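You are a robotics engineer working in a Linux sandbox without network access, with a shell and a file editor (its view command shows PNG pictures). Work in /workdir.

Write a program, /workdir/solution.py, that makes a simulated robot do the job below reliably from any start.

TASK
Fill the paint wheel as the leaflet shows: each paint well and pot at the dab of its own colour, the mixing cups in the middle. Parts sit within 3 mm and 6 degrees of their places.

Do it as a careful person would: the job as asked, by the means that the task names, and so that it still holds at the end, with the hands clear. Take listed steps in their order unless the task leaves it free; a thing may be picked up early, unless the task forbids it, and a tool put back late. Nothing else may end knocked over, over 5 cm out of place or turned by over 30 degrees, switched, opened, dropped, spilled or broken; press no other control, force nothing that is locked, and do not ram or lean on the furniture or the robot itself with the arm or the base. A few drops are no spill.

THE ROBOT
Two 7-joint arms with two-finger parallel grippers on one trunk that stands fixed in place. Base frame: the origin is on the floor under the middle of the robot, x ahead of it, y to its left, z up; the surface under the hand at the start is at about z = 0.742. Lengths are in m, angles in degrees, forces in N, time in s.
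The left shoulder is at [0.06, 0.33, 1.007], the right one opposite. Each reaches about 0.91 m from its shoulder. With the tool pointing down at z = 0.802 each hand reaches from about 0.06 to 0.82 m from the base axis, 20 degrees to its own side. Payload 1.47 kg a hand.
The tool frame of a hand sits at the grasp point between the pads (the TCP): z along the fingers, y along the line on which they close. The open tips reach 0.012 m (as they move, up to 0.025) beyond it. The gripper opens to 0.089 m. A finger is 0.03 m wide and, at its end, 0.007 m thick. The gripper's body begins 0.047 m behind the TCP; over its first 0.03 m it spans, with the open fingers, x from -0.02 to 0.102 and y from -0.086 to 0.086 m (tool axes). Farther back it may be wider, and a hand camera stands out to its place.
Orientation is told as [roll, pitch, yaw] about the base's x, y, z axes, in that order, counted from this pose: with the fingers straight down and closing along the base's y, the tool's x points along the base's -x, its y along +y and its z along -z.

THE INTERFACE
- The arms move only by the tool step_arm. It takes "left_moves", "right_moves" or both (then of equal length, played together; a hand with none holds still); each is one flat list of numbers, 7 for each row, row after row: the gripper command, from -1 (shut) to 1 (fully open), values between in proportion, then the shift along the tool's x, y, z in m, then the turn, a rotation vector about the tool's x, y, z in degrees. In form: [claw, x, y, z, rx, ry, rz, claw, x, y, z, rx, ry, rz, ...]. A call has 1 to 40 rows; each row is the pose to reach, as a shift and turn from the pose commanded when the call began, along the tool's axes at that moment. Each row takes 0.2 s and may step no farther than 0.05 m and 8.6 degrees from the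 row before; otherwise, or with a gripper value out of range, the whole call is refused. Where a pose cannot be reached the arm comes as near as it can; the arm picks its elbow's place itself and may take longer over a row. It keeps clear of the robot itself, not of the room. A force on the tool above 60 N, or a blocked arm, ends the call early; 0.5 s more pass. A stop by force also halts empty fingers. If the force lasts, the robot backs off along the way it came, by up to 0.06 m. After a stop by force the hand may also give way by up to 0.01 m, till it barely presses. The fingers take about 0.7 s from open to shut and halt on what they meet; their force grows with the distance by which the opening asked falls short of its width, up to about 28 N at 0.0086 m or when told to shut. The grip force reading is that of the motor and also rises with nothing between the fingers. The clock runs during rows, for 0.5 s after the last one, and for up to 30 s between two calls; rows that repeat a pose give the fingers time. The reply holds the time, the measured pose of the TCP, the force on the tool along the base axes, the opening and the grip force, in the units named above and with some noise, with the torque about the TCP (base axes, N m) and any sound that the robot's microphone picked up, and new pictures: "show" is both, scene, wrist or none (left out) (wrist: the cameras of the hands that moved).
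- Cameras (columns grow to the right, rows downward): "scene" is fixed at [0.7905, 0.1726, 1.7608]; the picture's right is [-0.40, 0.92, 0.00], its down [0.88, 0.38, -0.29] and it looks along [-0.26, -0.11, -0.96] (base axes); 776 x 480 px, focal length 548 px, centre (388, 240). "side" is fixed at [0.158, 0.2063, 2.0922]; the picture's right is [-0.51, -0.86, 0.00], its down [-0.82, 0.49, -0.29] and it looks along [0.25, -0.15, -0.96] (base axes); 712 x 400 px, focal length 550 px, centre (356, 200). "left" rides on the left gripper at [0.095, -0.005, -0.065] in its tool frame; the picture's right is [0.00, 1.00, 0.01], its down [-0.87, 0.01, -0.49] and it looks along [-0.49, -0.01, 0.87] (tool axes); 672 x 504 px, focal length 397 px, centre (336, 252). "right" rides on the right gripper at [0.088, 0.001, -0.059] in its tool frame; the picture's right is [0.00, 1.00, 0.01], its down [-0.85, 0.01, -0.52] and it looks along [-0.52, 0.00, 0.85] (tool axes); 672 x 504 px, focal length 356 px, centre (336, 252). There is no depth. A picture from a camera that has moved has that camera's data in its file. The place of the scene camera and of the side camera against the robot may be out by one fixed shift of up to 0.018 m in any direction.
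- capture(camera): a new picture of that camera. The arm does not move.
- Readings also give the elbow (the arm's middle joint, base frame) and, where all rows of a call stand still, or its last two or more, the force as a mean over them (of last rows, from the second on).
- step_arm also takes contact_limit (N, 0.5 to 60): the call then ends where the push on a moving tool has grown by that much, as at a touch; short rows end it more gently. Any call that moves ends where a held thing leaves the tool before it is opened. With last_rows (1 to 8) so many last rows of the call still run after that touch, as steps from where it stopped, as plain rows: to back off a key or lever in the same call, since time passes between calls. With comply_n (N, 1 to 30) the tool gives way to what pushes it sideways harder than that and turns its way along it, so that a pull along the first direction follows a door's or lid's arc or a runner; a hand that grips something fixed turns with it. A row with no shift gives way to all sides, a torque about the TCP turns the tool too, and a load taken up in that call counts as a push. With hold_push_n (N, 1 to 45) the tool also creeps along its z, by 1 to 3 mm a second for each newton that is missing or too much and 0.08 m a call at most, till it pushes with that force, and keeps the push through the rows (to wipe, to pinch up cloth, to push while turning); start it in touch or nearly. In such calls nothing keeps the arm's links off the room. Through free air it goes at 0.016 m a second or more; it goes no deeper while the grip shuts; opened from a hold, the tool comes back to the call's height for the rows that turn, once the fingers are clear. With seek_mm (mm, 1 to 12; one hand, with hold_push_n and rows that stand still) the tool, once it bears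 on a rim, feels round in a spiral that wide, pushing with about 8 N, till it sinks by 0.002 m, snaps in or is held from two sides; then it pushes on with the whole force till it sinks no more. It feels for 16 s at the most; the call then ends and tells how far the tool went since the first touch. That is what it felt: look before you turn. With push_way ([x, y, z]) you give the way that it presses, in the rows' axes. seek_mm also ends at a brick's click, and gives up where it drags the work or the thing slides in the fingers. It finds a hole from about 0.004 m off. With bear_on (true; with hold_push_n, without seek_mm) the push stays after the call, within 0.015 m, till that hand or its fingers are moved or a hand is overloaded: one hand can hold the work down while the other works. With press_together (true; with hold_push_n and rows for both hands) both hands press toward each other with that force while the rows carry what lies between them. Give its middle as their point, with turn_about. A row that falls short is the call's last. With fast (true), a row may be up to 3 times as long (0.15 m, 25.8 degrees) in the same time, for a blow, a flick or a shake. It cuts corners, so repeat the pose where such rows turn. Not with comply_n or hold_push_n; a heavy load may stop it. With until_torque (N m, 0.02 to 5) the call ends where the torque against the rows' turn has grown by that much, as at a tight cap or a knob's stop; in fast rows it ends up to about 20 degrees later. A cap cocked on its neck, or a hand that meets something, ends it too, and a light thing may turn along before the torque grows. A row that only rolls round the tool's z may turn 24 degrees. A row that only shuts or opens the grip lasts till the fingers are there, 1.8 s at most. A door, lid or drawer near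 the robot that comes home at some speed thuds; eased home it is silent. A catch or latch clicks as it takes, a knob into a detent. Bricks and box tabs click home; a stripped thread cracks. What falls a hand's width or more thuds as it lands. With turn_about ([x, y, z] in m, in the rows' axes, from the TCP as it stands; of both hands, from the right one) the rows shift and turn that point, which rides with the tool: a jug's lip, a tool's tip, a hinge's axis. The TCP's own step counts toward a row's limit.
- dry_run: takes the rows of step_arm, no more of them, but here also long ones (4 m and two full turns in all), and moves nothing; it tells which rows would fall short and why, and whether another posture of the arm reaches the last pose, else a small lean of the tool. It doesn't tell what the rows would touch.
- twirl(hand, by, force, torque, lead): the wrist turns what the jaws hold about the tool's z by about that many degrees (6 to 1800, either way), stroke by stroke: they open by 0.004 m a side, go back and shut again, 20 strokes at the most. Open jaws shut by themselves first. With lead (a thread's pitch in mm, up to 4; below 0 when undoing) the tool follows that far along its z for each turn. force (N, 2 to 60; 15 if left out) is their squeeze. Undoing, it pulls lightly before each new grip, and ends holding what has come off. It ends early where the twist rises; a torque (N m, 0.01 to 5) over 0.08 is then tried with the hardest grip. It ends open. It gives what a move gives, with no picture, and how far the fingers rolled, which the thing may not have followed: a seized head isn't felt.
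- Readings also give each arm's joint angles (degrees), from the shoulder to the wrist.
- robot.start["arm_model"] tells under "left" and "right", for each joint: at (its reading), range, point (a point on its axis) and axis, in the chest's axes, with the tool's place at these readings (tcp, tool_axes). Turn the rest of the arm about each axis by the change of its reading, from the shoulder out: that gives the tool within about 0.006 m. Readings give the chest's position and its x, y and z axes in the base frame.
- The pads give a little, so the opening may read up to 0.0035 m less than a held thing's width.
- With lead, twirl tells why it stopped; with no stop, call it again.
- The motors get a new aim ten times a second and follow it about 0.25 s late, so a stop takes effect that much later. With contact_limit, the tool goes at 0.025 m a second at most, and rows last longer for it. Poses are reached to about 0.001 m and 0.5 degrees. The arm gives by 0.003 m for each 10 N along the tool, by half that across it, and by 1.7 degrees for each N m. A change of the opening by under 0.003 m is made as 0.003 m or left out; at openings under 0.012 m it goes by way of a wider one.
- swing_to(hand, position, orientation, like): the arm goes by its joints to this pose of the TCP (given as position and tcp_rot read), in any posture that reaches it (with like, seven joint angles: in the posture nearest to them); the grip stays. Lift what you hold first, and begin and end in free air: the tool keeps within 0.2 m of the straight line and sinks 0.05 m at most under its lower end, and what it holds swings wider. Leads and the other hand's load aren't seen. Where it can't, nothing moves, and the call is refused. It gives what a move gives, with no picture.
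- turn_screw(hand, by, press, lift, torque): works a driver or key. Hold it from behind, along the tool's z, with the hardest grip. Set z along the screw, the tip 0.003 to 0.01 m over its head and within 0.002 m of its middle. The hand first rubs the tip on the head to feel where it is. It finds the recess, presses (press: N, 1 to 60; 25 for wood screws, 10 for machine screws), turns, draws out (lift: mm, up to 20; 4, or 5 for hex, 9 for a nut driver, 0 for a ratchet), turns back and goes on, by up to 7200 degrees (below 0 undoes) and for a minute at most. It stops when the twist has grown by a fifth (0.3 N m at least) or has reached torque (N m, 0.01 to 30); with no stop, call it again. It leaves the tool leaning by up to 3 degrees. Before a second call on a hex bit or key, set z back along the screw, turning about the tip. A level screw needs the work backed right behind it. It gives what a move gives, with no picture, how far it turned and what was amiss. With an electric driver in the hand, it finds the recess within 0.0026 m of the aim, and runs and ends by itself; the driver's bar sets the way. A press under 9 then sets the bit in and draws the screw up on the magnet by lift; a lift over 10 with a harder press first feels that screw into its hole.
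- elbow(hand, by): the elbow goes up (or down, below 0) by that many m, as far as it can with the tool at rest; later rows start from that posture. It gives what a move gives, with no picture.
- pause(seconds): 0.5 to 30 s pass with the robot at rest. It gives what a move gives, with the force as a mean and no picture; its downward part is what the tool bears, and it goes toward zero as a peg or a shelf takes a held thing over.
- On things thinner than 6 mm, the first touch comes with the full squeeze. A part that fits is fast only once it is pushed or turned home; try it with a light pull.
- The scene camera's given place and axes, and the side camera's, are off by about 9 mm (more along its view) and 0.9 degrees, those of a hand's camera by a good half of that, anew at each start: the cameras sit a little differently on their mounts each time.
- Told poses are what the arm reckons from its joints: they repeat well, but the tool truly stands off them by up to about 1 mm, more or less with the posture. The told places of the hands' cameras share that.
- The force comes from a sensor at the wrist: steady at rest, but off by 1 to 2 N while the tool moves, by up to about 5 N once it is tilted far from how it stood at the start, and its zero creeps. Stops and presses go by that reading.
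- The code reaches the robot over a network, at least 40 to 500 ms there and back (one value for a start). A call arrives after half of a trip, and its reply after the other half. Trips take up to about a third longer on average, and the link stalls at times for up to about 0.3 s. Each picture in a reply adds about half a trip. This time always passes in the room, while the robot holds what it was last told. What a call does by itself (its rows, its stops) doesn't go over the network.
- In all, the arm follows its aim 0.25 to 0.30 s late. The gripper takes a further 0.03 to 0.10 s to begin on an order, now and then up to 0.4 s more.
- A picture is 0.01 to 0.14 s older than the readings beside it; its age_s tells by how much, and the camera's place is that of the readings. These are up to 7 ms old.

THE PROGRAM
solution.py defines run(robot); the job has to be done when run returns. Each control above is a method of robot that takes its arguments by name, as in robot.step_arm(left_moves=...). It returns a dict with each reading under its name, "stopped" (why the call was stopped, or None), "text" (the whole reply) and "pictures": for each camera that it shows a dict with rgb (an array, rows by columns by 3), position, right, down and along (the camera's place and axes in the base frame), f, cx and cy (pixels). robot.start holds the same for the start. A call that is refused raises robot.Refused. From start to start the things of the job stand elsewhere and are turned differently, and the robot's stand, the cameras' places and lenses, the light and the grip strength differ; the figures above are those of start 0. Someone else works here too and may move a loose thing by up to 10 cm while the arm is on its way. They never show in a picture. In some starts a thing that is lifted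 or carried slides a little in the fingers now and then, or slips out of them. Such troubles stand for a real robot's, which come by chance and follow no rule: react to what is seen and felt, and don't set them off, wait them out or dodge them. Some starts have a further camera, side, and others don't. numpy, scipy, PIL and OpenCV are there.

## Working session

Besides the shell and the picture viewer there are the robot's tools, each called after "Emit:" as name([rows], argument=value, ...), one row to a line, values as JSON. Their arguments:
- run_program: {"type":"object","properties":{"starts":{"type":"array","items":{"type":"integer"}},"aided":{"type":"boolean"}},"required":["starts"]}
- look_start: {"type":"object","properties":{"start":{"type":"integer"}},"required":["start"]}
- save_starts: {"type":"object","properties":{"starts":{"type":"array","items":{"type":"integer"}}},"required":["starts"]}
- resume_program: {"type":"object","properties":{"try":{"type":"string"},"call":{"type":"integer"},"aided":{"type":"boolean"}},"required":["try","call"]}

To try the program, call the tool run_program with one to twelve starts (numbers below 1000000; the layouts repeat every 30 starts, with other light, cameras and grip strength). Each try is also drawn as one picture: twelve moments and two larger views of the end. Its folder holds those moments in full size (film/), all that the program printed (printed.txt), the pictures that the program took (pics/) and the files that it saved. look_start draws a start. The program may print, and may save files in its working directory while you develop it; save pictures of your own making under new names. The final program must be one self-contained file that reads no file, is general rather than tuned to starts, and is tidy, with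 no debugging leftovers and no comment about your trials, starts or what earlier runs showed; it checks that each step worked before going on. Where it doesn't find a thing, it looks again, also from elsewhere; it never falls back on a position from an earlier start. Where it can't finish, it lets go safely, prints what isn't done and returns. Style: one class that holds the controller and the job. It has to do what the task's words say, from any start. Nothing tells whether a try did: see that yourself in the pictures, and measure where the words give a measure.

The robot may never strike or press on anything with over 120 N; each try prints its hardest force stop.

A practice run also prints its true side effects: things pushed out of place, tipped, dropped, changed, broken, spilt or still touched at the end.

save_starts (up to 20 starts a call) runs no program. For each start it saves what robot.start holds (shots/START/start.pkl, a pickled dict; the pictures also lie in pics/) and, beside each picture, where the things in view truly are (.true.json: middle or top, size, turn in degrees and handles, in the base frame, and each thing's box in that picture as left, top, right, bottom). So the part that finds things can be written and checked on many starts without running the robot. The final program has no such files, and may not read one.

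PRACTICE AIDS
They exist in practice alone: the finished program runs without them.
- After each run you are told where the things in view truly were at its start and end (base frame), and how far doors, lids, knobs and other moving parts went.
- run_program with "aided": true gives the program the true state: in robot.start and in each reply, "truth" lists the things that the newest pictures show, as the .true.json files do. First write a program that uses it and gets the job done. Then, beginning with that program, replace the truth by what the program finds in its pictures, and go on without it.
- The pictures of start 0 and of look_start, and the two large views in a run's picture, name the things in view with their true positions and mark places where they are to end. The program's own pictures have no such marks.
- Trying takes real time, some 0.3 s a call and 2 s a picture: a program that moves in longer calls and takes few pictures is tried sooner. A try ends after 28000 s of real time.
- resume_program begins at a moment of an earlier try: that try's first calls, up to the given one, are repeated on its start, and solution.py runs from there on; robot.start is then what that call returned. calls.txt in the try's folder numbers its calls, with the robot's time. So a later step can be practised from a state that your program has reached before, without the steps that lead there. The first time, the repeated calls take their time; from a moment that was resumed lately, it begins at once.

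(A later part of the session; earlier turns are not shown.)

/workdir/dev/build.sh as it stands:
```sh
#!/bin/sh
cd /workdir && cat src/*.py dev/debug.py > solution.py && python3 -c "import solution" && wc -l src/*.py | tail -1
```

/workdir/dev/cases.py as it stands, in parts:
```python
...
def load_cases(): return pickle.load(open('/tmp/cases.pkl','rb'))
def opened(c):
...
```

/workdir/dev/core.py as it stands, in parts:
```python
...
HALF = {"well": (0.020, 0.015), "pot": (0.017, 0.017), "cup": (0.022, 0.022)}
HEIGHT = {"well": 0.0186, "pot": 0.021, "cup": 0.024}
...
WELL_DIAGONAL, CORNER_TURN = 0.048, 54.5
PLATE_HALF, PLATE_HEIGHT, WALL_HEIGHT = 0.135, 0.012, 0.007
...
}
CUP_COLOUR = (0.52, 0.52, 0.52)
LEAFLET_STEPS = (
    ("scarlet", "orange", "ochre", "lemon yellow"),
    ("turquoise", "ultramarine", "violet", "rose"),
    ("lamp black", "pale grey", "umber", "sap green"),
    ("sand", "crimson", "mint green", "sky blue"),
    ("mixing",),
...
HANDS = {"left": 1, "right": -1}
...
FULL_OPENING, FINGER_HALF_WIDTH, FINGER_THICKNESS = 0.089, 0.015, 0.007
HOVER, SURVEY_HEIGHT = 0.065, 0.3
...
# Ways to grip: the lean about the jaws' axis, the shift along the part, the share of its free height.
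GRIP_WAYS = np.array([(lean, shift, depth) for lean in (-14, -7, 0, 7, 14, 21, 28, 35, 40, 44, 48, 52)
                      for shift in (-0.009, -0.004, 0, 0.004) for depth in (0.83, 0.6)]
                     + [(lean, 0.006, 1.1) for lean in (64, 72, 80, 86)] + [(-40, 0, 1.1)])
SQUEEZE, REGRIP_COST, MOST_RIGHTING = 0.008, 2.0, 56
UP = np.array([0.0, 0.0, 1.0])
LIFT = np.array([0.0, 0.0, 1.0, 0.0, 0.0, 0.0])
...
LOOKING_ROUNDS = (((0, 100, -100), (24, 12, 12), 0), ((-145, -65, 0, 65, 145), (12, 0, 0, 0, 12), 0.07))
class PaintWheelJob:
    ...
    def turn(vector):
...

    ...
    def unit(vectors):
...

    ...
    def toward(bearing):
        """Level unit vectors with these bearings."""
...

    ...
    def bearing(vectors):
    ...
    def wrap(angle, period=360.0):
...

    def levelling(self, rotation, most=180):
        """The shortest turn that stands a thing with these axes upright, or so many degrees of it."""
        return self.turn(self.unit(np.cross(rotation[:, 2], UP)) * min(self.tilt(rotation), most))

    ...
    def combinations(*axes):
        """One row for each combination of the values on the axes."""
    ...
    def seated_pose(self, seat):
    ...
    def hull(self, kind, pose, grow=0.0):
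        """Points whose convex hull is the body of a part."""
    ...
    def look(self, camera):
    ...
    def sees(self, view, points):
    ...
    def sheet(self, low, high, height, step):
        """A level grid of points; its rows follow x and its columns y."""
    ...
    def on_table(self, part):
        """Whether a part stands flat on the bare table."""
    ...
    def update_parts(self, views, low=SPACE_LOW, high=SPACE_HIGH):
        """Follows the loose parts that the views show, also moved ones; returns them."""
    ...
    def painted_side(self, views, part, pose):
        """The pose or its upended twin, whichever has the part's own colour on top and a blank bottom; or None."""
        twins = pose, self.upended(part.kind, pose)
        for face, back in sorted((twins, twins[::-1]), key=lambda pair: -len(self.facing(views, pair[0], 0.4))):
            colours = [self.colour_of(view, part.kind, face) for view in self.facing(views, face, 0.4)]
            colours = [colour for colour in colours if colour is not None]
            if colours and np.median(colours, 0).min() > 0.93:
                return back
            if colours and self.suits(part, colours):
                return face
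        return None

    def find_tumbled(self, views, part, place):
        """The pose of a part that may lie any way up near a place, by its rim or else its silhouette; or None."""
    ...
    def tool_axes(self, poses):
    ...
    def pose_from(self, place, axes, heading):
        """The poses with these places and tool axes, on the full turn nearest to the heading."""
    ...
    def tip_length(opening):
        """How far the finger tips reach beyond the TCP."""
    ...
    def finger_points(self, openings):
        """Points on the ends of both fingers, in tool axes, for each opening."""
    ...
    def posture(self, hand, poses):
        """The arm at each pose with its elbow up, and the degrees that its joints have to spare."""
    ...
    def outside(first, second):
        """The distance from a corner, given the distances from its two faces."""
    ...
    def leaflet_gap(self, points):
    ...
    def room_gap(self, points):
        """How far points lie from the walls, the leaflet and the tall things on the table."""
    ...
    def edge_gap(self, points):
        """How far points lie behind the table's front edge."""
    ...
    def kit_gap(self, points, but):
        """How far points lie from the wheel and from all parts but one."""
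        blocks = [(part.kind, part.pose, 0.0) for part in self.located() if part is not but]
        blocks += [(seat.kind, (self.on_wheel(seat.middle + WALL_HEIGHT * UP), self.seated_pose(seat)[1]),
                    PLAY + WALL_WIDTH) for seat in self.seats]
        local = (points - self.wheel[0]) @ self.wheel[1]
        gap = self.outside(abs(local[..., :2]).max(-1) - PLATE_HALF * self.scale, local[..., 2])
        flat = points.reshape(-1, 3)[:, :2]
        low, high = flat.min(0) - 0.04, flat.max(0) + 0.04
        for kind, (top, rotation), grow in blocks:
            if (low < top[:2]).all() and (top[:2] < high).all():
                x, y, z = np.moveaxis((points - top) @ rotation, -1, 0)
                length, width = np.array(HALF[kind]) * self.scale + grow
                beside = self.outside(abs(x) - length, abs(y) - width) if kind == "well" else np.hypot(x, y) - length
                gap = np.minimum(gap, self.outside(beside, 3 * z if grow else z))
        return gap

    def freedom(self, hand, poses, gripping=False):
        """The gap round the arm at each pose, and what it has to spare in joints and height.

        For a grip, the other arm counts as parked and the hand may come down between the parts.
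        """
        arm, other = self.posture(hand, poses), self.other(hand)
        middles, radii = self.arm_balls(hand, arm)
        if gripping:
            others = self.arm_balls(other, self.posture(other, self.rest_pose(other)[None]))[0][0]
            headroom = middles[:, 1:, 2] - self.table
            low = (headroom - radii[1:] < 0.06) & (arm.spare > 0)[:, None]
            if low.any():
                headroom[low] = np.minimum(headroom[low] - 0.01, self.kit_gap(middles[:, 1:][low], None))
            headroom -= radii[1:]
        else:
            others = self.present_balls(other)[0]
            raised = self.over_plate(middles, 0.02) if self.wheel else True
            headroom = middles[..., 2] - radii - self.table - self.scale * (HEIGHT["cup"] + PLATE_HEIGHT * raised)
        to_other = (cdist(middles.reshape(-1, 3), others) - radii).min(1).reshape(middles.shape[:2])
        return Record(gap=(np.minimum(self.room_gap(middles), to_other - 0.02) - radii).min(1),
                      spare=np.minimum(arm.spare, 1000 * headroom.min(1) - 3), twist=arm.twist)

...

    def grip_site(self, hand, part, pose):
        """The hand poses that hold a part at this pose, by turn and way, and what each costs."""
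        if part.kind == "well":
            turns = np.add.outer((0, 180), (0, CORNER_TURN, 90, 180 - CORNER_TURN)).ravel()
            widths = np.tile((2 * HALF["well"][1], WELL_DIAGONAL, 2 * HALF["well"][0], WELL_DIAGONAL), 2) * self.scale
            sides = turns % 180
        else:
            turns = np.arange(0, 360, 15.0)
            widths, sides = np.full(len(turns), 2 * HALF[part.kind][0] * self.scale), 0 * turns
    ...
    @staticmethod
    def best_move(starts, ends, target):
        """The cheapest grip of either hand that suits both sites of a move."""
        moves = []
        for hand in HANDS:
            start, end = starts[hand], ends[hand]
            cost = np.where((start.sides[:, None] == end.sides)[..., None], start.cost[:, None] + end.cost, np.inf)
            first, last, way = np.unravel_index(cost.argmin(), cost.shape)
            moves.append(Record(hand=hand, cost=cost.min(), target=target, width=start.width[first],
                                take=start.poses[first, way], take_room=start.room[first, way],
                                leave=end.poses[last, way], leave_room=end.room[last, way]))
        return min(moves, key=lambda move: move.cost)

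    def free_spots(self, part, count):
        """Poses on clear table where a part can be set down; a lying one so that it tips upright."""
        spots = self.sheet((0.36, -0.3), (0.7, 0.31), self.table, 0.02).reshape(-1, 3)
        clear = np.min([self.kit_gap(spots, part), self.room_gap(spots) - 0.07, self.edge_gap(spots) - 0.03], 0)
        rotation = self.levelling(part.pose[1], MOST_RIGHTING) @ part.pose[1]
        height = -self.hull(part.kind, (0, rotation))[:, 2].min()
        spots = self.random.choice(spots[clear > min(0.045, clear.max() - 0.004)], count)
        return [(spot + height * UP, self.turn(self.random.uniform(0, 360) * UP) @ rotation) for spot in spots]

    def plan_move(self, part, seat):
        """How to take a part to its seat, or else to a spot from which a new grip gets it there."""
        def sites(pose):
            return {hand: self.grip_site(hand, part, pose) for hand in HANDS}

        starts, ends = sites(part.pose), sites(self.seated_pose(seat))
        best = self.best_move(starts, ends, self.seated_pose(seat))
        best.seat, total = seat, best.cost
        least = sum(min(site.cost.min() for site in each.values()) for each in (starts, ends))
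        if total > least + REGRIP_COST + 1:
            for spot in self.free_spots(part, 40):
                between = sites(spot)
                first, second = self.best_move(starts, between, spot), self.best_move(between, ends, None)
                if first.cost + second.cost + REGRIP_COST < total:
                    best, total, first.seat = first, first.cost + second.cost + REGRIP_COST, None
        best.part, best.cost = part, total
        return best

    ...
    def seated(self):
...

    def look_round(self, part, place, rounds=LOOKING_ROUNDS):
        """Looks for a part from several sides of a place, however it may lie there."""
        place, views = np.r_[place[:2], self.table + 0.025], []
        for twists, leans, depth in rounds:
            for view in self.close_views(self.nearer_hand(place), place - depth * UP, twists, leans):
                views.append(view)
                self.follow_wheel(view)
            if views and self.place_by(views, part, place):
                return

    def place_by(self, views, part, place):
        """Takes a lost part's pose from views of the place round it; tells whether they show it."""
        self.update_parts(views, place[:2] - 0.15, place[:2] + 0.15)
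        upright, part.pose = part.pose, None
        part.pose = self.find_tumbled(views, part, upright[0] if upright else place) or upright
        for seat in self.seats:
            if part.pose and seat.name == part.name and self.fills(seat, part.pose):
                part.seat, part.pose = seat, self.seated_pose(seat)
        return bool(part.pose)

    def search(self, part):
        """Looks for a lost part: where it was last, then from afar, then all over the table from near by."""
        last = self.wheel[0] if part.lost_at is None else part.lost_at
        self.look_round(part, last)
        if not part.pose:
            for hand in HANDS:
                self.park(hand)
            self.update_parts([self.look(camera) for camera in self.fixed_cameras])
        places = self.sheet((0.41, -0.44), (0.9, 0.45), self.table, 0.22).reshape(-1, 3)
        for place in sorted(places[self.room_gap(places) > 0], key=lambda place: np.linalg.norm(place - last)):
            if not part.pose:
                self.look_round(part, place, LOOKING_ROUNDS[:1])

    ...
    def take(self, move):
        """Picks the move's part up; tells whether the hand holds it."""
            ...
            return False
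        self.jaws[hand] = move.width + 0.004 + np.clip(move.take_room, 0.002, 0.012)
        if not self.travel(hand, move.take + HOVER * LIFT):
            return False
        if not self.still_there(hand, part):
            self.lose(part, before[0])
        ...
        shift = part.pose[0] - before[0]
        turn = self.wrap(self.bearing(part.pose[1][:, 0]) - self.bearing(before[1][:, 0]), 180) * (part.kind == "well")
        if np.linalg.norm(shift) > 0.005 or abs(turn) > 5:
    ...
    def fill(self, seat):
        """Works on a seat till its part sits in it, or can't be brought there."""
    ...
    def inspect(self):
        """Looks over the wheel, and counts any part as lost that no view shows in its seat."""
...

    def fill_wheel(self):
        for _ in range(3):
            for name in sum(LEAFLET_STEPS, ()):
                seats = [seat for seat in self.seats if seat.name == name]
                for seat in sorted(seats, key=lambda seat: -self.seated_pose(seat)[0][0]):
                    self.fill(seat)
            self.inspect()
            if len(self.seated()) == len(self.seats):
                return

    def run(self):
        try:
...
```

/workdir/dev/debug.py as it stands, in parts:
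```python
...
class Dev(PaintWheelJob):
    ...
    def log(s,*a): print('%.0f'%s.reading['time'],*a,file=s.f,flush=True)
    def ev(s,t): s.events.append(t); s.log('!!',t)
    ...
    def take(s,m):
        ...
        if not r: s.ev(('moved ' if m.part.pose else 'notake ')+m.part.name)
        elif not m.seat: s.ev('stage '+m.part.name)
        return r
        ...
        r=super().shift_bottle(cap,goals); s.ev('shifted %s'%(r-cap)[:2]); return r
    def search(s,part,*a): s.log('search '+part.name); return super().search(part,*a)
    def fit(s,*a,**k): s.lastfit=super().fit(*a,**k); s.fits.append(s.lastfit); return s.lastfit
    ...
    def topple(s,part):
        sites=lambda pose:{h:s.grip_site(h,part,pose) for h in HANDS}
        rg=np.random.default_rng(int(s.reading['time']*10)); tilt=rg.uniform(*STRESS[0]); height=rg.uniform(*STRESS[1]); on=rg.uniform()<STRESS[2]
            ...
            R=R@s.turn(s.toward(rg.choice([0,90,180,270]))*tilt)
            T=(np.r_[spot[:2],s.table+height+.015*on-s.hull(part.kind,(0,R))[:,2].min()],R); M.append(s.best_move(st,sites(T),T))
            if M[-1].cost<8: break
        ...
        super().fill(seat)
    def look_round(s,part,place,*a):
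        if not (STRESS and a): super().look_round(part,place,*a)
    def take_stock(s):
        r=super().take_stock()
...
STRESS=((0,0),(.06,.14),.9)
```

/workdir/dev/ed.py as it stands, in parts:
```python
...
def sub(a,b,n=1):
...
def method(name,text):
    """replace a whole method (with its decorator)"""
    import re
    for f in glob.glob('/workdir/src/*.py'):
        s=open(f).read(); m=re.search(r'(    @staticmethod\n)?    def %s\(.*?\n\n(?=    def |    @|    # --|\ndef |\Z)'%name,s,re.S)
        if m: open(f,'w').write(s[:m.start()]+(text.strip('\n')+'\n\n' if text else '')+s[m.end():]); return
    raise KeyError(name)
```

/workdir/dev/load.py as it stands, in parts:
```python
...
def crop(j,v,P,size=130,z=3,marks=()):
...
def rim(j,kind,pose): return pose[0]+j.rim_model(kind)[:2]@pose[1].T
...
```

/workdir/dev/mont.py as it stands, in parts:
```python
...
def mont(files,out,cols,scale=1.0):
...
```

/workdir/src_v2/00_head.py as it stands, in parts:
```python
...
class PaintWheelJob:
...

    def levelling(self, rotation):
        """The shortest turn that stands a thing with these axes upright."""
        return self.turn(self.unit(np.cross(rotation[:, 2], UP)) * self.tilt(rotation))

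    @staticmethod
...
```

View /workdir/view/a.png

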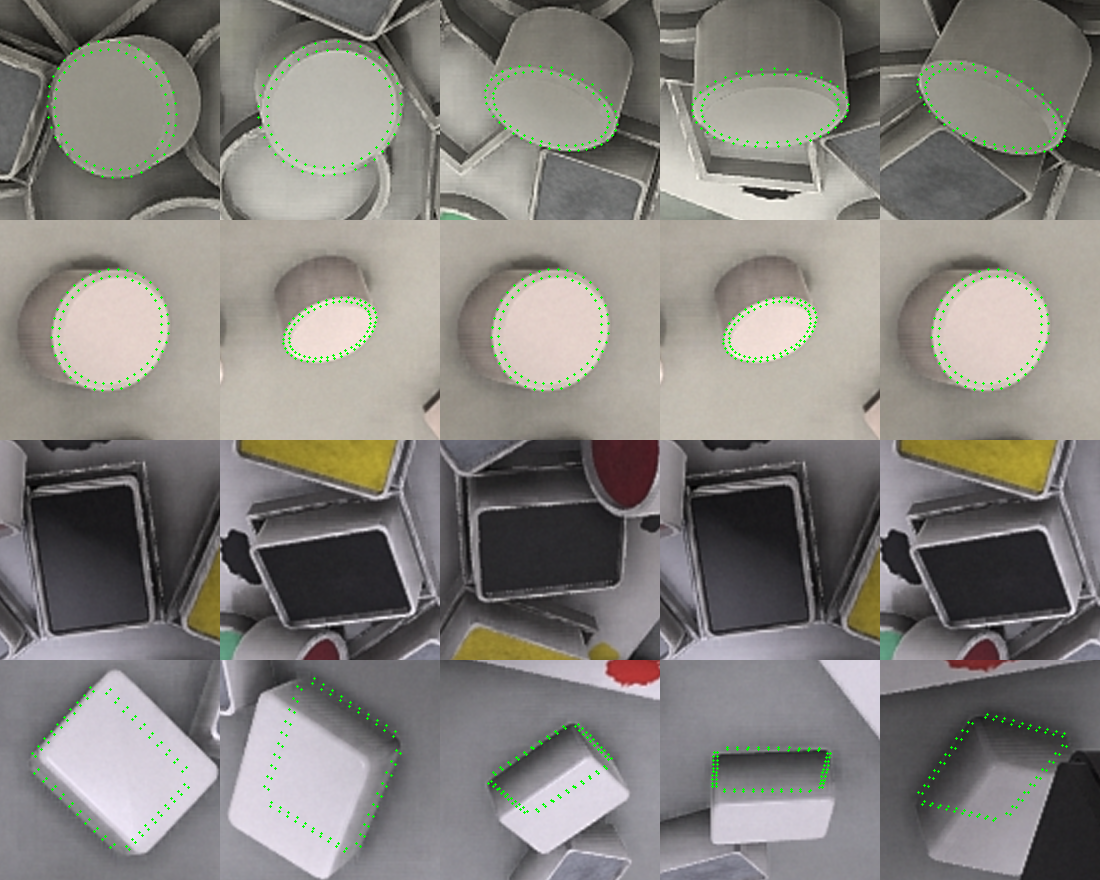

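```bash
cd /workdir; rm -rf src_v3; cp -r src src_v3; cd dev; cat > e2.py <<'EOF'
from ed import *
sub('np.median(colours, 0).min() > 0.93:','np.median(colours, 0).min() > BLANK[part.kind]:')
sub('''CUP_COLOUR = (0.52, 0.52, 0.52)
''','''CUP_COLOUR = (0.52, 0.52, 0.52)
# The whiteness from which a face counts as a part's bottom.
BLANK = {"well": 0.87, "pot": 0.87, "cup": 0.93}
''')
sub('''GRIP_WAYS = np.array([(lean, shift, depth) for lean in (-14, -7, 0, 7, 14, 21, 28, 35, 40, 44, 48, 52)
                      for shift in (-0.009, -0.004, 0, 0.004) for depth in (0.83, 0.6)]
                     + [(lean, 0.006, 1.1) for lean in (64, 72, 80, 86)] + [(-40, 0, 1.1)])
SQUEEZE, REGRIP_COST, MOST_RIGHTING = 0.008, 2.0, 56
''','''GRIP_WAYS = (-14, -7, 0, 7, 14, 21, 28, 35, 40, 44, 48, 52), (-0.009, -0.004, 0, 0.004), (0.83, 0.6)
# Ways to grip a toppled part: the lean, and how far the fingers end beside and beyond its middle.
RIGHTING_WAYS = range(-162, 163, 6), (-0.008, 0, 0.008), (0.002, 0.008)
# Tilts at which a toppled part is set down: from the first two it stands up, from the others it lies on its side.
RIGHTING_TILTS = 0, 32, 90, 108
SQUEEZE, REGRIP_COST = 0.008, 2.0
''')
method('levelling','''    def levelling(self, rotation):
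        """The shortest turn that stands a thing with these axes upright."""
        return self.turn(self.unit(np.cross(rotation[:, 2], UP)) * self.tilt(rotation))
''')
sub('''    def grip_site(self, hand, part, pose):''','''    def grip_ways(self, kind, righting):
        """For each way: the lean, a point of the part (along, down), its place at the fingers' ends, the cost."""
        if righting:
            lean, aside, beyond = self.combinations(*RIGHTING_WAYS).T
            shift, sunk, cost = 0, HEIGHT[kind] * self.scale / 2, 50 * abs(aside) + 0.002 / beyond
        else:
            lean, shift, depth = self.combinations(*GRIP_WAYS).T
            aside, beyond, cost = -0.01 * np.clip(lean / 25, -1, 1), 0, 0.2 * (shift / 0.004) ** 2 + 2 * (1 - depth)
            sunk = (depth * (HEIGHT[kind] - WALL_HEIGHT) * self.scale
                    - (FINGER_HALF_WIDTH - abs(aside)) * abs(np.sin(np.radians(lean))))
        return np.column_stack(np.broadcast_arrays(lean, shift, sunk, aside, beyond, cost))

    def grip_site(self, hand, part, pose):''')
method('grip_site','''    def grip_site(self, hand, part, pose, ways):
        """The hand poses that hold a part at this pose, by turn and way, and what each costs."""
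        if part.kind == "well":
            turns = np.add.outer((0, 180), (0, CORNER_TURN, 90, 180 - CORNER_TURN)).ravel()
            widths = np.tile((2 * HALF["well"][1], WELL_DIAGONAL, 2 * HALF["well"][0], WELL_DIAGONAL), 2) * self.scale
            sides = turns % 180
        else:
            turns = np.arange(0, 360, 15.0)
            widths, sides = np.full(len(turns), 2 * HALF[part.kind][0] * self.scale), 0 * turns
        shape = len(turns), len(ways)
        row, way = np.indices(shape).reshape(2, -1)
        lean, shift, sunk, aside, beyond = ways[way, :5].T[..., None]
        along, width, by_corners = self.toward(turns[row]), widths[row], sides[row] % 90 > 0
        axes = self.tool_axes(np.column_stack([0 * along, lean * along[:, :2], turns[row]]))
        back = self.tip_length(width)[:, None] - beyond
        place = pose[0] + (shift * along - sunk * UP - aside * axes[..., 0] - back * axes[..., 2]) @ pose[1].T
        axes = pose[1] @ axes
        poses = self.pose_from(place, axes, 0)
        poses[:, 5] -= 360 * np.round(self.posture(hand, poses).twist / 360)
        covered = (shift[:, 0] == 0) | (part.kind == "well") & ~by_corners
        possible = covered & (self.tilt(-axes) < 53) & (self.posture(hand, poses).spare > 0)
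        cost, room = np.full(len(poses), np.inf), np.zeros(len(poses))
        if possible.any():
            low, high = (self.freedom(hand, poses[possible] + up * LIFT, gripping=True) for up in (0, HOVER))
            gap, spare = np.minimum(low.gap, high.gap), np.minimum(low.spare, high.spare)
            cost[possible] = np.where((gap > 0.003) & (spare > 0), 4 * np.maximum(1 - gap / 0.04, 0) ** 2
                                      + 3 * np.maximum(1 - spare / 15, 0) ** 2 + 0.3 * (low.twist / 160) ** 2, np.inf)
            fingers = self.finger_points(width[possible] + 0.003) @ axes[possible].transpose(0, 2, 1)
            fingers += place[possible, None]
            room[possible] = np.minimum(self.kit_gap(fingers, part), 3 * (fingers[..., 2] - self.table)).min(1)
        cost += (4 * np.maximum(1 - room / 0.005, 0) ** 2 + 0.5 * (self.tilt(-axes) / 25) ** 2 + ways[way, 5]
                 + 2 * by_corners)
        cost[room < 0.0002] = np.inf
        return Record(poses=poses.reshape(shape + (6,)), cost=cost.reshape(shape), room=room.reshape(shape),
                      width=widths, sides=sides)

    def sites(self, part, pose, righting=False):
        return {hand: self.grip_site(hand, part, pose, self.grip_ways(part.kind, righting)) for hand in HANDS}
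''')
method('best_move','''    @staticmethod
    def best_move(part, starts, ends, target, seat=None):
        """The cheapest grip of either hand that suits both sites of a move."""
        moves = []
        for hand in HANDS:
            start, end = starts[hand], ends[hand]
            cost = np.where((start.sides[:, None] == end.sides)[..., None], start.cost[:, None] + end.cost, np.inf)
            first, last, way = np.unravel_index(cost.argmin(), cost.shape)
            moves.append(Record(part=part, target=target, seat=seat, hand=hand, cost=cost.min(),
                                width=start.width[first], take=start.poses[first, way], leave=end.poses[last, way],
                                take_room=start.room[first, way], leave_room=end.room[last, way]))
        return min(moves, key=lambda move: move.cost)
''')
method('free_spots','''    def free_spots(self, part, count, tilt=0):
        """Poses on clear table at which a part can be set down with this tilt."""
        spots = self.sheet((0.36, -0.3), (0.7, 0.31), self.table, 0.02).reshape(-1, 3)
        clear = np.min([self.kit_gap(spots, part), self.room_gap(spots) - 0.07, self.edge_gap(spots) - 0.03], 0)
        for spot in self.random.choice(spots[clear > min(0.045, clear.max() - 0.004)], count):
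            tipped = self.turn(tilt * self.toward(self.random.choice((0, 90))))
            rotation = self.turn(self.random.uniform(0, 360) * UP) @ tipped
            yield spot - self.hull(part.kind, (0, rotation))[:, 2].min() * UP, rotation
''')
method('plan_move','''    def seating_move(self, part, seat):
        """How to take a part to its seat, or else to a spot from which a new grip gets it there."""
        starts, ends = self.sites(part, part.pose), self.sites(part, self.seated_pose(seat))
        moves = [self.best_move(part, starts, ends, self.seated_pose(seat), seat)]
        least = sum(min(site.cost.min() for site in each.values()) for each in (starts, ends))
        if moves[0].cost > least + REGRIP_COST + 1:
            for spot in self.free_spots(part, 40):
                between = self.sites(part, spot)
                moves.append(self.best_move(part, starts, between, spot))
                moves[-1].cost += self.best_move(part, between, ends, None).cost + REGRIP_COST
        return min(moves, key=lambda move: move.cost)

    def righting_move(self, part):
        """How to take a toppled part to a clear spot and turn it as far upright as one grip allows."""
        starts = self.sites(part, part.pose, righting=True)
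        for tilt in RIGHTING_TILTS:
            best = min((self.best_move(part, starts, self.sites(part, spot, righting=True), spot)
                        for spot in self.free_spots(part, 20, tilt)), key=lambda move: move.cost)
            if np.isfinite(best.cost):
                break
        return best

    def plan_move(self, part, seat):
        """The next move on a part's way to its seat; its cost is infinite if there is none."""
        if self.tilt(part.pose[1]) < 45:
            move = self.seating_move(part, seat)
            if np.isfinite(move.cost) or self.on_table(part):
                return move
        return self.righting_move(part)
''')
sub('gap = np.minimum(gap, self.outside(beside, 3 * z if grow else z))','gap = np.minimum(gap, self.outside(beside, 3 * z if grow else np.maximum(z, -z - HEIGHT[kind])))')
sub('''turn = self.wrap(self.bearing(part.pose[1][:, 0]) - self.bearing(before[1][:, 0]), 180) * (part.kind == "well")''',
    '''turn = self.wrap(self.bearing(part.pose[1] @ before[1][0]), 180) * (part.kind == "well")''')
sub('''upright, part.pose = part.pose, None
        part.pose = self.find_tumbled(views, part, upright[0] if upright else place) or upright''','''flat, part.pose = part.pose and self.painted_side(views, part, part.pose), None
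        part.pose = self.find_tumbled(views, part, flat[0] if flat else place) or flat''')
sub('def look_round(self, part, place, rounds=LOOKING_ROUNDS):','def look_round(self, part, place):')
sub('for twists, leans, depth in rounds:','for twists, leans, depth in LOOKING_ROUNDS:')
sub('self.look_round(part, place, LOOKING_ROUNDS[:1])','self.look_round(part, place)')
sub('''            self.update_parts([self.look(camera) for camera in self.fixed_cameras])
''','''            self.update_parts([self.look(camera) for camera in self.fixed_cameras])
            if part.pose:
                self.look_round(part, part.pose[0])
''')
method('fill_wheel','''    def fill_wheel(self):
        """Goes through the leaflet's steps, and again for as long as that fills more seats."""
        filled = -1
        while filled < len(self.seated()) < len(self.seats):
            filled = len(self.seated())
            for name in sum(LEAFLET_STEPS, ()):
                seats = [seat for seat in self.seats if seat.name == name]
                for seat in sorted(seats, key=lambda seat: -self.seated_pose(seat)[0][0]):
                    self.fill(seat)
            self.inspect()
''')
# debug
sub('''sites=lambda pose:{h:s.grip_site(h,part,pose) for h in HANDS}''','''sites=lambda pose:s.sites(part,pose)''')
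sub('M.append(s.best_move(st,sites(T),T))','M.append(s.best_move(part,st,sites(T),T))')
sub('''    def look_round(s,part,place,*a):
        if not (STRESS and a): super().look_round(part,place,*a)
''','''    def look_round(s,part,place):
        s.rounds+=1
        if not (STRESS and s.rounds>4): super().look_round(part,place)
''')
sub("def search(s,part,*a): s.log(","def search(s,part,*a): s.rounds=0; s.log(")
sub("elif not m.seat: s.ev('stage '+m.part.name)","elif not m.seat: s.ev('stage %s t%.0f'%(m.part.name[:4],s.tilt(m.target[1])))")
EOF
python3 e2.py; ./build.sh; cat > t41.py <<'EOF'
from cases import *
from multiprocessing import Pool
C=load_cases()
def one(k):
    cv2.setNumThreads(1); c=C[k]; j,V,part=opened(c); t=c[3]; part.pose=None; part.seat=None
    part.pose=j.find_tumbled(V,part,c[2]); s='%d %s '%(k,c[1][:4])
    if not part.pose: return s+'none'
    seat=[x for x in j.seats if x.name==part.name and not any(p.seat is x for p in j.parts)][0]
    for _ in range(4):
        t0=time.process_time(); m=j.plan_move(part,seat)
        s+='| t%d at %s -> t%d c%.1f L%d,%d %.0fs '%(j.tilt(part.pose[1]),part.pose[0][:2].round(2),j.tilt(m.target[1]),m.cost,np.hypot(*m.take[3:5]),np.hypot(*m.leave[3:5]),time.process_time()-t0)
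        tl=j.tilt(m.target[1])
        if np.isinf(m.cost) or tl<45: break
        R=j.turn(j.unit(np.cross(m.target[1][:,2],UP))*(tl-90))@m.target[1]
        part.pose=(np.r_[m.target[0][:2],j.table-j.hull(part.kind,(0,R))[:,2].min()],R)
    return s
with Pool() as p: print('\n'.join(p.map(one,eval(sys.argv[1]),1)))
EOF
export OMP_NUM_THREADS=1; time python3 t41.py "[43,47,53,68,72,77,84,88,24,32,39,40,51,62,90,95,98,100,70,91]"
```

```text
 1632 total
43 scar | t178 at [ 0.69 -0.3 ] -> t108 c5.9 L43,29 4s | t90 at [ 0.38 -0.06] -> t31 c2.1 L23,33 2s 
47 turq | t176 at [ 0.69 -0.3 ] -> t108 c7.5 L31,41 4s | t90 at [ 0.4  -0.06] -> t31 c2.0 L23,33 2s 
53 umbe | t158 at [ 0.85 -0.13] -> t89 c9.5 L38,29 3s | t90 at [ 0.38 -0.02] -> t32 c1.9 L29,27 2s 
68 viol | t179 at [ 0.85 -0.02] -> t108 c11.3 L42,29 4s | t90 at [ 0.4  -0.06] -> t31 c2.1 L29,27 2s 
72 umbe | t176 at [0.61 0.16] -> t89 c8.2 L39,47 3s | t90 at [ 0.6  -0.22] -> t32 c2.0 L29,27 2s 
77 mint | t166 at [0.74 0.07] -> t89 c5.9 L48,29 8s | t90 at [0.38 0.2 ] -> t31 c2.1 L23,33 6s 
84 lemo | t177 at [ 0.6  -0.05] -> t89 c8.2 L40,47 3s | t90 at [0.6  0.18] -> t31 c2.0 L29,27 2s 
88 viol | t178 at [0.79 0.01] -> t89 c9.2 L42,47 3s | t90 at [0.58 0.28] -> t31 c2.0 L29,27 2s 
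24 sap  | t96 at [0.71 0.26] -> t31 c5.8 L24,39 2s 
32 pale | t91 at [0.42 0.08] -> t31 c2.1 L31,27 3s 
39 viol | t89 at [ 0.46 -0.16] -> t31 c5.2 L11,45 2s 
40 mixi | t88 at [ 0.35 -0.14] -> t31 c2.0 L28,27 7s 
51 lamp | t90 at [0.51 0.31] -> t31 c4.2 L24,33 2s 
62 scar | t93 at [ 0.63 -0.16] -> t31 c2.3 L27,33 3s 
90 lamp | t89 at [ 0.6 -0.2] -> t31 c4.2 L11,45 2s 
95 crim | t93 at [ 0.72 -0.32] -> t31 c5.1 L21,39 6s 
98 mixi | t90 at [ 0.66 -0.09] -> t31 c2.2 L24,33 6s 
100 lamp | t89 at [ 0.59 -0.2 ] -> t108 cinf L90,89 4s 
70 lamp | t53 at [0.88 0.09] -> t108 cinf L108,89 4s 
91 pale | t55 at [ 0.85 -0.06] -> t108 cinf L106,89 4s 
real	1m50.989s
user	3m24.885s
sys	0m4.836s
```

```bash
cd /workdir/dev; cat > t42.py <<'EOF'
from cases import *
C=load_cases(); ims=[]
for k in eval(sys.argv[1]):
    c=C[k]; j,V,part=opened(c); t=c[3]; part.pose=None; part.seat=None
    p=part.pose=j.find_tumbled(V,part,c[2]); print(k,c[0],p[0],p[1].T.round(2).tolist(),'leaflet gap',j.leaflet_gap(p[0]),'room',j.room_gap(p[0][None]))
    print({h:s.cost.min() for h,s in j.sites(part,p,True).items()},{h:s.room.max() for h,s in j.sites(part,p,True).items()},{h:(s.room!=0).sum() for h,s in j.sites(part,p,True).items()})
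    for v in ([v for v in V if j.sees(v,p[0])]*3)[:3]: ims.append(crop(j,v,p[0],240,1.5,[(rim(j,part.kind,p),(0,255,0))] if p else []))
mont(ims,'/workdir/view/a.png',3)
EOF
export OMP_NUM_THREADS=1; python3 t42.py "[100,70,91]"
```

```text
100 019_start29 [ 0.589 -0.201  0.762] [[-0.6, 0.8, -0.0], [-0.0, -0.0, -1.0], [-0.8, -0.6, 0.0]] leaflet gap 0.2338989459450187 room [0.234]
{'left': np.float64(inf), 'right': np.float64(inf)} {'left': np.float64(0.0), 'right': np.float64(0.004850843688639684)} {'left': np.int64(162), 'right': np.int64(352)}
70 019_start23 [0.88  0.092 0.778] [[0.59, -0.04, 0.81], [0.07, 1.0, -0.0], [-0.8, 0.06, 0.59]] leaflet gap 0.021854165373070417 room [0.022]
{'left': np.float64(inf), 'right': np.float64(inf)} {'left': np.float64(0.031156462635840435), 'right': np.float64(0.0)} {'left': np.int64(66), 'right': np.int64(0)}
91 019_start29 [ 0.848 -0.06   0.762] [[0.56, 0.09, 0.82], [-0.16, 0.99, -0.01], [-0.81, -0.12, 0.57]] leaflet gap 0.02783969105351866 room [0.028]
{'left': np.float64(inf), 'right': np.float64(inf)} {'left': np.float64(0.0), 'right': np.float64(0.0119763890603026)} {'left': np.int64(0), 'right': np.int64(77)}
```

View /workdir/view/a.png

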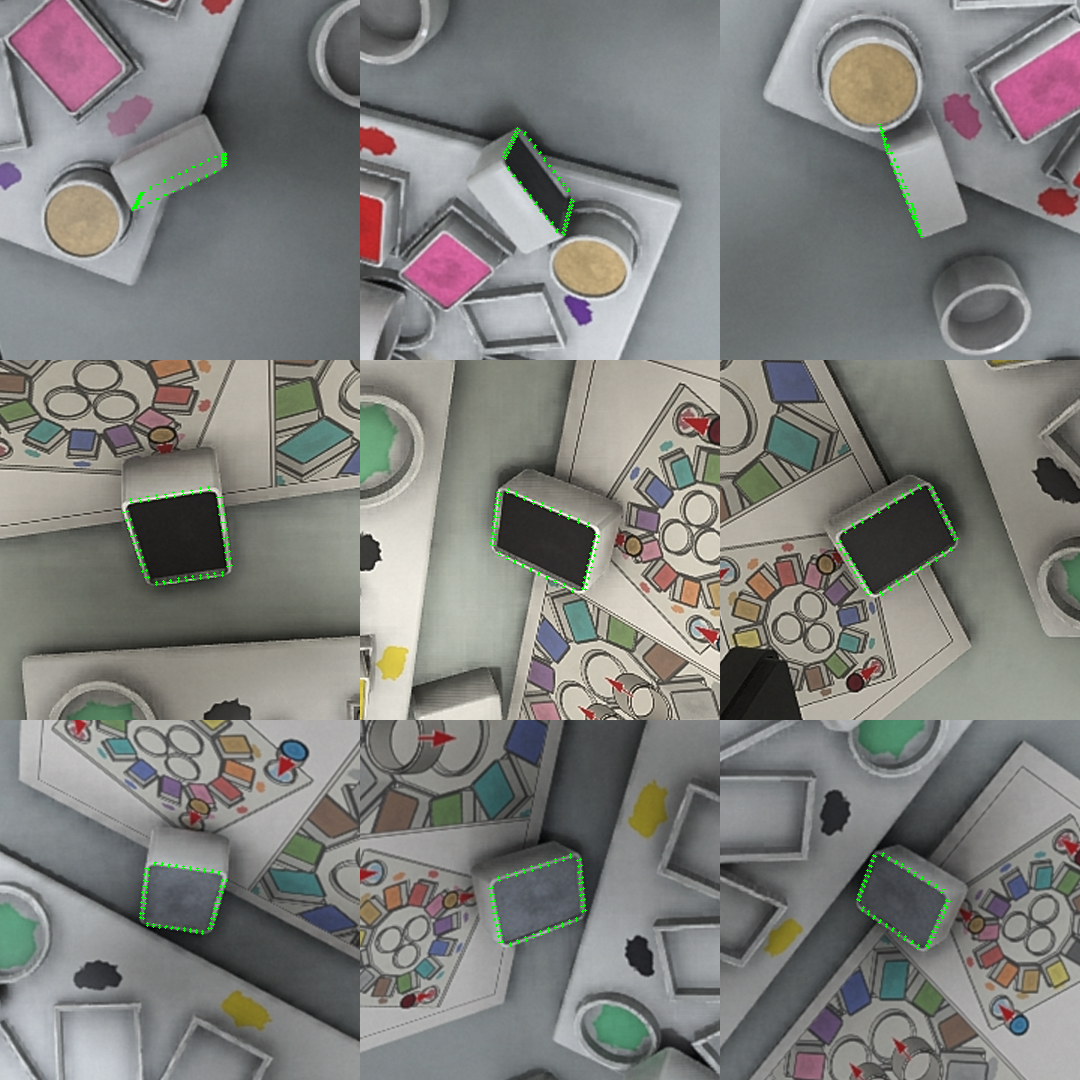

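```bash
cd /workdir/dev; cat > e3.py <<'EOF'
from ed import *
sub('(-0.008, 0, 0.008), (0.002, 0.008)\n','(-0.008, 0, 0.008), (-0.007, 0.002, 0.008)\n')
sub('50 * abs(aside) + 0.002 / beyond','50 * abs(aside) + (1 - beyond / 0.008) ** 2')
sub('covered = (shift[:, 0] == 0) | (part.kind == "well") & ~by_corners','covered = ((shift == 0) & (beyond >= 0)).ravel() | (part.kind == "well") & ~by_corners')
sub('''            headroom = middles[:, 1:, 2] - self.table
''','''            radii[0], headroom = FINGER_HALF_WIDTH, middles[:, 1:, 2] - self.table
''')
sub('''room[possible] = np.minimum(self.kit_gap(fingers, part), 3 * (fingers[..., 2] - self.table)).min(1)''',
'''room[possible] = np.min([self.kit_gap(fingers, part), self.room_gap(fingers) - 0.004,
                                     3 * (fingers[..., 2] - self.table)], (0, 2))''')
sub('''For a grip, the other arm counts as parked and the hand may come down between the parts.''','''For a grip, the other arm counts as parked and the fingers may come in between things.''')
EOF
python3 e3.py; ./build.sh; export OMP_NUM_THREADS=1; time python3 t41.py "[43,68,77,24,100,70,91]"
```

```text
 1633 total
43 scar | t178 at [ 0.69 -0.3 ] -> t108 c5.0 L43,29 6s | t90 at [ 0.38 -0.06] -> t31 c1.6 L23,33 4s 
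68 viol | t179 at [ 0.85 -0.02] -> t108 c7.3 L42,29 6s | t90 at [ 0.4  -0.06] -> t31 c1.6 L29,27 4s 
77 mint | t166 at [0.74 0.07] -> t89 c5.0 L48,29 11s | t90 at [0.38 0.2 ] -> t32 c1.6 L23,33 8s 
24 sap  | t96 at [0.71 0.26] -> t31 c4.9 L24,39 3s 
100 lamp | t89 at [ 0.59 -0.2 ] -> t89 c9.9 L0,0 5s | t90 at [ 0.48 -0.22] -> t31 c5.5 L23,33 4s 
70 lamp | t53 at [0.88 0.09] -> t0 c5.4 L41,11 2s 
91 pale | t55 at [ 0.85 -0.06] -> t0 c6.1 L37,17 2s 
real	0m48.693s
user	1m29.592s
sys	0m2.833s
```

Emit:
run_program(starts=[23,16,29], aided=true)

```text
start 23: the program ran to its end; ended at 2239 s after 1239 calls; force stops 0; side effects: none; picture: runs/020_start23/film.png
truly, at the start (base frame, m): paint wheel base middle [0.697, 0.044, 0.759], turned -98.0 degrees; lemon yellow paint well middle [0.877, 0.251, 0.759], turned -84.0 degrees; ochre paint well middle [0.74, 0.224, 0.759], turned 73.0 degrees; orange paint well middle [0.79, 0.387, 0.759], turned -37.0 degrees; scarlet paint well middle [0.576, -0.136, 0.759], turned -57.0 degrees; rose paint well middle [0.742, -0.166, 0.759], turned -81.0 degrees; violet paint well middle [0.701, -0.416, 0.759], turned 138.0 degrees; ultramarine paint well middle [0.646, -0.218, 0.759], turned 74.0 degrees; turquoise paint well middle [0.631, 0.271, 0.759], turned -50.0 degrees; sap green paint well middle [0.4, 0.016, 0.759], turned -12.0 degrees; umber paint well middle [0.553, 0.237, 0.759], turned -122.0 degrees; pale grey paint well middle [0.598, -0.296, 0.759], turned -160.0 degrees; lamp black paint well middle [0.756, 0.295, 0.759], turned 49.0 degrees; sky blue gouache pot middle [0.464, -0.278, 0.761], turned 115.0 degrees; mint green gouache pot middle [0.728, -0.225, 0.761], turned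 70.0 degrees; crimson gouache pot middle [0.531, -0.219, 0.761], turned -14.0 degrees
truly, at the end (base frame, m): paint wheel base middle [0.697, 0.044, 0.759], turned -98.0 degrees; lemon yellow paint well middle [0.788, 0.031, 0.771], turned 172.0 degrees; ochre paint well middle [0.769, -0.014, 0.771], turned -38.0 degrees; orange paint well middle [0.732, -0.042, 0.771], turned -68.0 degrees; scarlet paint well middle [0.684, -0.048, 0.771], turned -97.0 degrees; rose paint well middle [0.64, -0.03, 0.771], turned 52.0 degrees; violet paint well middle [0.61, 0.009, 0.771], turned -158.0 degrees; ultramarine paint well middle [0.605, 0.057, 0.771], turned -8.0 degrees; turquoise paint well middle [0.624, 0.101, 0.771], turned -38.0 degrees; sap green paint well middle [0.662, 0.129, 0.771], turned 112.0 degrees; umber paint well middle [0.709, 0.135, 0.771], turned -97.0 degrees; pale grey paint well middle [0.754, 0.117, 0.771], turned -129.0 degrees; lamp black paint well middle [0.782, 0.078, 0.771], turned -158.0 degrees; sky blue gouache pot middle [0.789, -0.078, 0.773], turned -136.0 degrees; mint green gouache pot middle [0.819, 0.136, 0.773], turned -77.0 degrees; crimson gouache pot middle [0.604, 0.165, 0.773], turned -72.0 degrees
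The paint wheel is filled.
DROP scar t0; found z39 t0; DROP oran t0; found z39 t0; found z19 t0; DROP lemo t0; found z39 t0; DROP turq t0; found z19 t0; DROP ultr t90; notfound; found z21 t92; stage ultr t32; slid3; SLIP; found z20 t0; DROP rose t0; found z19 t0; DROP lamp t0; found z19 t0; seek-1; high lamp black; slid4; DROP pale t0; found z19 t0; slid3; DROP umbe t90; notfound; found z14 t92; stage umbe t32; DROP sap  t12; found z35 t11; DROP sand t?; found z34 t0; DROP crim t0; found z35 t0; slid2; DROP mint t90; notfound; found z29 t91; SLIP; notake mint green; notfound; found z30 t89; stage mint t32; DROP sky  t0; notfound; notfound; found z23 t1; SLIP; NOTSEATED; notfound; notfound; notfound; found z24 t83; notake sky blue; notfound; notfound; notfound; found z24 t83; notake sky blue; notfound; notfound; notfound; notfound; notfound; found z18 t88; stage sky  t32; DROP mixi t?; found z24 t0 cpu 228

start 16: the program ran to its end; ended at 2902 s after 1796 calls; force stops 0; side effects: wheel pot blue was dropped, not set down; picture: runs/020_start16/film.png
truly, at the start (base frame, m): paint wheel base middle [0.701, -0.106, 0.754], turned -93.0 degrees; lemon yellow paint well middle [0.77, -0.397, 0.754], turned -84.0 degrees; ochre paint well middle [0.658, -0.303, 0.754], turned -77.0 degrees; orange paint well middle [0.596, -0.382, 0.754], turned 82.0 degrees; scarlet paint well middle [0.675, 0.112, 0.754], turned 75.0 degrees; rose paint well middle [0.714, -0.432, 0.754], turned 114.0 degrees; violet paint well middle [0.623, 0.176, 0.754], turned -50.0 degrees; ultramarine paint well middle [0.542, -0.291, 0.754], turned -63.0 degrees; turquoise paint well middle [0.43, -0.269, 0.754], turned -110.0 degrees; sap green paint well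 middle [0.546, -0.463, 0.754], turned 36.0 degrees; umber paint well middle [0.821, 0.098, 0.754], turned -69.0 degrees; pale grey paint well middle [0.713, -0.337, 0.754], turned 86.0 degrees; lamp black paint well middle [0.748, 0.243, 0.754], turned -13.0 degrees; sky blue gouache pot middle [0.424, -0.338, 0.755], turned 76.0 degrees; mint green gouache pot middle [0.752, 0.084, 0.755], turned 39.0 degrees; crimson gouache pot middle [0.584, 0.107, 0.755], turned 72.0 degrees
truly, at the end (base frame, m): paint wheel base middle [0.701, -0.107, 0.754], turned -93.0 degrees; lemon yellow paint well middle [0.796, -0.111, 0.767], turned 177.0 degrees; ochre paint well middle [0.781, -0.159, 0.767], turned -33.0 degrees; orange paint well middle [0.744, -0.192, 0.767], turned 117.0 degrees; scarlet paint well middle [0.696, -0.202, 0.767], turned 87.0 degrees; rose paint well middle [0.649, -0.187, 0.767], turned 57.0 degrees; violet paint well middle [0.617, -0.15, 0.767], turned 27.0 degrees; ultramarine paint well middle [0.606, -0.102, 0.767], turned 177.0 degrees; turquoise paint well middle [0.621, -0.054, 0.767], turned 147.0 degrees; sap green paint well middle [0.657, -0.021, 0.767], turned -63.0 degrees; umber paint well middle [0.707, -0.012, 0.767], turned -93.0 degrees; pale grey paint well middle [0.752, -0.027, 0.767], turned 57.0 degrees; lamp black paint well middle [0.786, -0.063, 0.767], turned -153.0 degrees; sky blue gouache pot middle [0.851, -0.196, 0.762], turned 86.0 degrees; mint green gouache pot middle [0.746, 0.345, 0.762], turned -150.0 degrees; sand gouache pot middle [0.584, -0.212, 0.768], turned -8.0 degrees
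Not done: sky blue pot, mint green pot, crimson pot.
SLIP; found z20 t0; DROP oran t0; found z32 t0; DROP ochr t0; found z40 t0; DROP lemo t180; notfound; found z19 t177; stage lemo t90; notfound; found z21 t91; stage lemo t32; DROP turq t162; notfound; found z5 t163; stage turq t90; notfound; found z23 t93; stage turq t32; DROP ultr t0; found z20 t0; DROP viol t0; found z20 t0; DROP rose t0; notfound; DROP lamp t0; found z40 t0; seek-4; DROP pale t180; notfound; found z-2 t176; stage pale t108; notfound; found z17 t90; stage pale t32; DROP umbe t16; found z39 t15; DROP sap  t90; notfound; found z16 t90; stage sap  t32; SLIP; found z20 t0; DROP sand t?; notfound; found z31 t89; stage sand t32; seek-3; DROP crim t90; notfound; notfound; notfound; notfound; notfound; notfound; notfound; notfound; DROP mint t90; notfound; notfound; notfound; notfound; notfound; notfound; notfound; notfound; DROP sky  t90; notfound; found z30 t74; noplan sky blue; noplan sky blue; DROP mixi t?; found z26 t0; SLIP; found z25 t1; notfound; notfound; notfound; notfound; notfound; notfound; notfound; notfound; notfound; notfound; notfound; notfound; notfound; notfound; notfound; notfound; noplan sky blue; noplan sky blue cpu 358

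start 29: the program ran to its end; ended at 2526 s after 1384 calls; force stops 0; side effects: none; picture: runs/020_start29/film.png
truly, at the start (base frame, m): paint wheel base middle [0.692, -0.077, 0.744], turned -100.0 degrees; lemon yellow paint well middle [0.63, -0.52, 0.744], turned 120.0 degrees; ochre paint well middle [0.674, 0.177, 0.744], turned -177.0 degrees; orange paint well middle [0.508, 0.328, 0.744], turned -130.0 degrees; scarlet paint well middle [0.615, -0.316, 0.744], turned 142.0 degrees; rose paint well middle [0.754, 0.246, 0.744], turned 61.0 degrees; violet paint well middle [0.682, -0.259, 0.744], turned 147.0 degrees; ultramarine paint well middle [0.589, -0.426, 0.744], turned -66.0 degrees; turquoise paint well middle [0.447, -0.18, 0.744], turned -133.0 degrees; sap green paint well middle [0.822, 0.29, 0.744], turned 44.0 degrees; umber paint well middle [0.854, 0.089, 0.744], turned 45.0 degrees; pale grey paint well middle [0.768, 0.173, 0.744], turned 37.0 degrees; lamp black paint well middle [0.487, -0.285, 0.744], turned -139.0 degrees; sky blue gouache pot middle [0.61, -0.26, 0.745], turned -171.0 degrees; mint green gouache pot middle [0.756, -0.328, 0.745], turned -131.0 degrees; crimson gouache pot middle [0.476, 0.255, 0.745], turned 71.0 degrees
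truly, at the end (base frame, m): paint wheel base middle [0.683, -0.079, 0.744], turned -100.0 degrees; lemon yellow paint well middle [0.772, -0.095, 0.756], turned 170.0 degrees; ochre paint well middle [0.752, -0.138, 0.756], turned 140.0 degrees; orange paint well middle [0.714, -0.164, 0.756], turned -70.0 degrees; scarlet paint well middle [0.667, -0.169, 0.756], turned 80.0 degrees; rose paint well middle [0.625, -0.148, 0.756], turned -130.0 degrees; violet paint well middle [0.598, -0.11, 0.756], turned -160.0 degrees; ultramarine paint well middle [0.594, -0.064, 0.756], turned -10.0 degrees; turquoise paint well middle [0.614, -0.021, 0.756], turned -40.0 degrees; sap green paint well middle [0.652, 0.005, 0.756], turned -70.0 degrees; umber paint well middle [0.699, 0.01, 0.756], turned 80.0 degrees; pale grey paint well middle [0.741, -0.01, 0.756], turned 50.0 degrees; lamp black paint well middle [0.768, -0.048, 0.756], turned -160.0 degrees; sky blue gouache pot middle [0.769, -0.202, 0.757], turned -47.0 degrees; mint green gouache pot middle [0.806, 0.006, 0.757], turned 152.0 degrees; crimson gouache pot middle [0.597, 0.043, 0.757], turned -134.0 degrees
Not done: mixing cup.
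DROP scar t22; found z26 t22; notake scarlet; found z19 t0; DROP oran t0; found z31 t0; DROP ochr t21; found z37 t21; DROP lemo t166; notfound; found z16 t167; stage lemo t90; notfound; found z20 t91; stage lemo t32; SLIP; notake lemon yellow; notfound; found z14 t90; stage lemo t32; slid3; SLIP; found z38 t0; DROP ultr t0; found z38 t1; seek-4; wheelmoved; DROP viol t90; notfound; found z16 t90; stage viol t90; SLIP; notfound; found z-2 t179; stage viol t108; slid2; notfound; found z19 t90; stage viol t32; DROP rose t0; found z18 t0; DROP lamp t0; found z31 t0; DROP pale t0; found z49 t1; DROP umbe t0; found z19 t0; DROP sap  t0; found z18 t0; DROP sand t?; notfound; found z17 t90; stage sand t32; seek-3; NOTSEATED; wheelmoved; found z33 t0; DROP crim t138; notfound; found z10 t142; stage crim t90; notfound; found z17 t90; stage crim t32; seek-4; DROP mint t90; notfound; found z17 t89; stage mint t32; noroute; moved mint green; noroute; moved mint green; DROP sky  t46; found z26 t46; stage sky  t0; slid5; seek-3; DROP mixi t?; notfound; found z8 t155; noplan mixing; noplan mixing; noplan mixing; noplan mixing; noplan mixing; noplan mixing cpu 353
```

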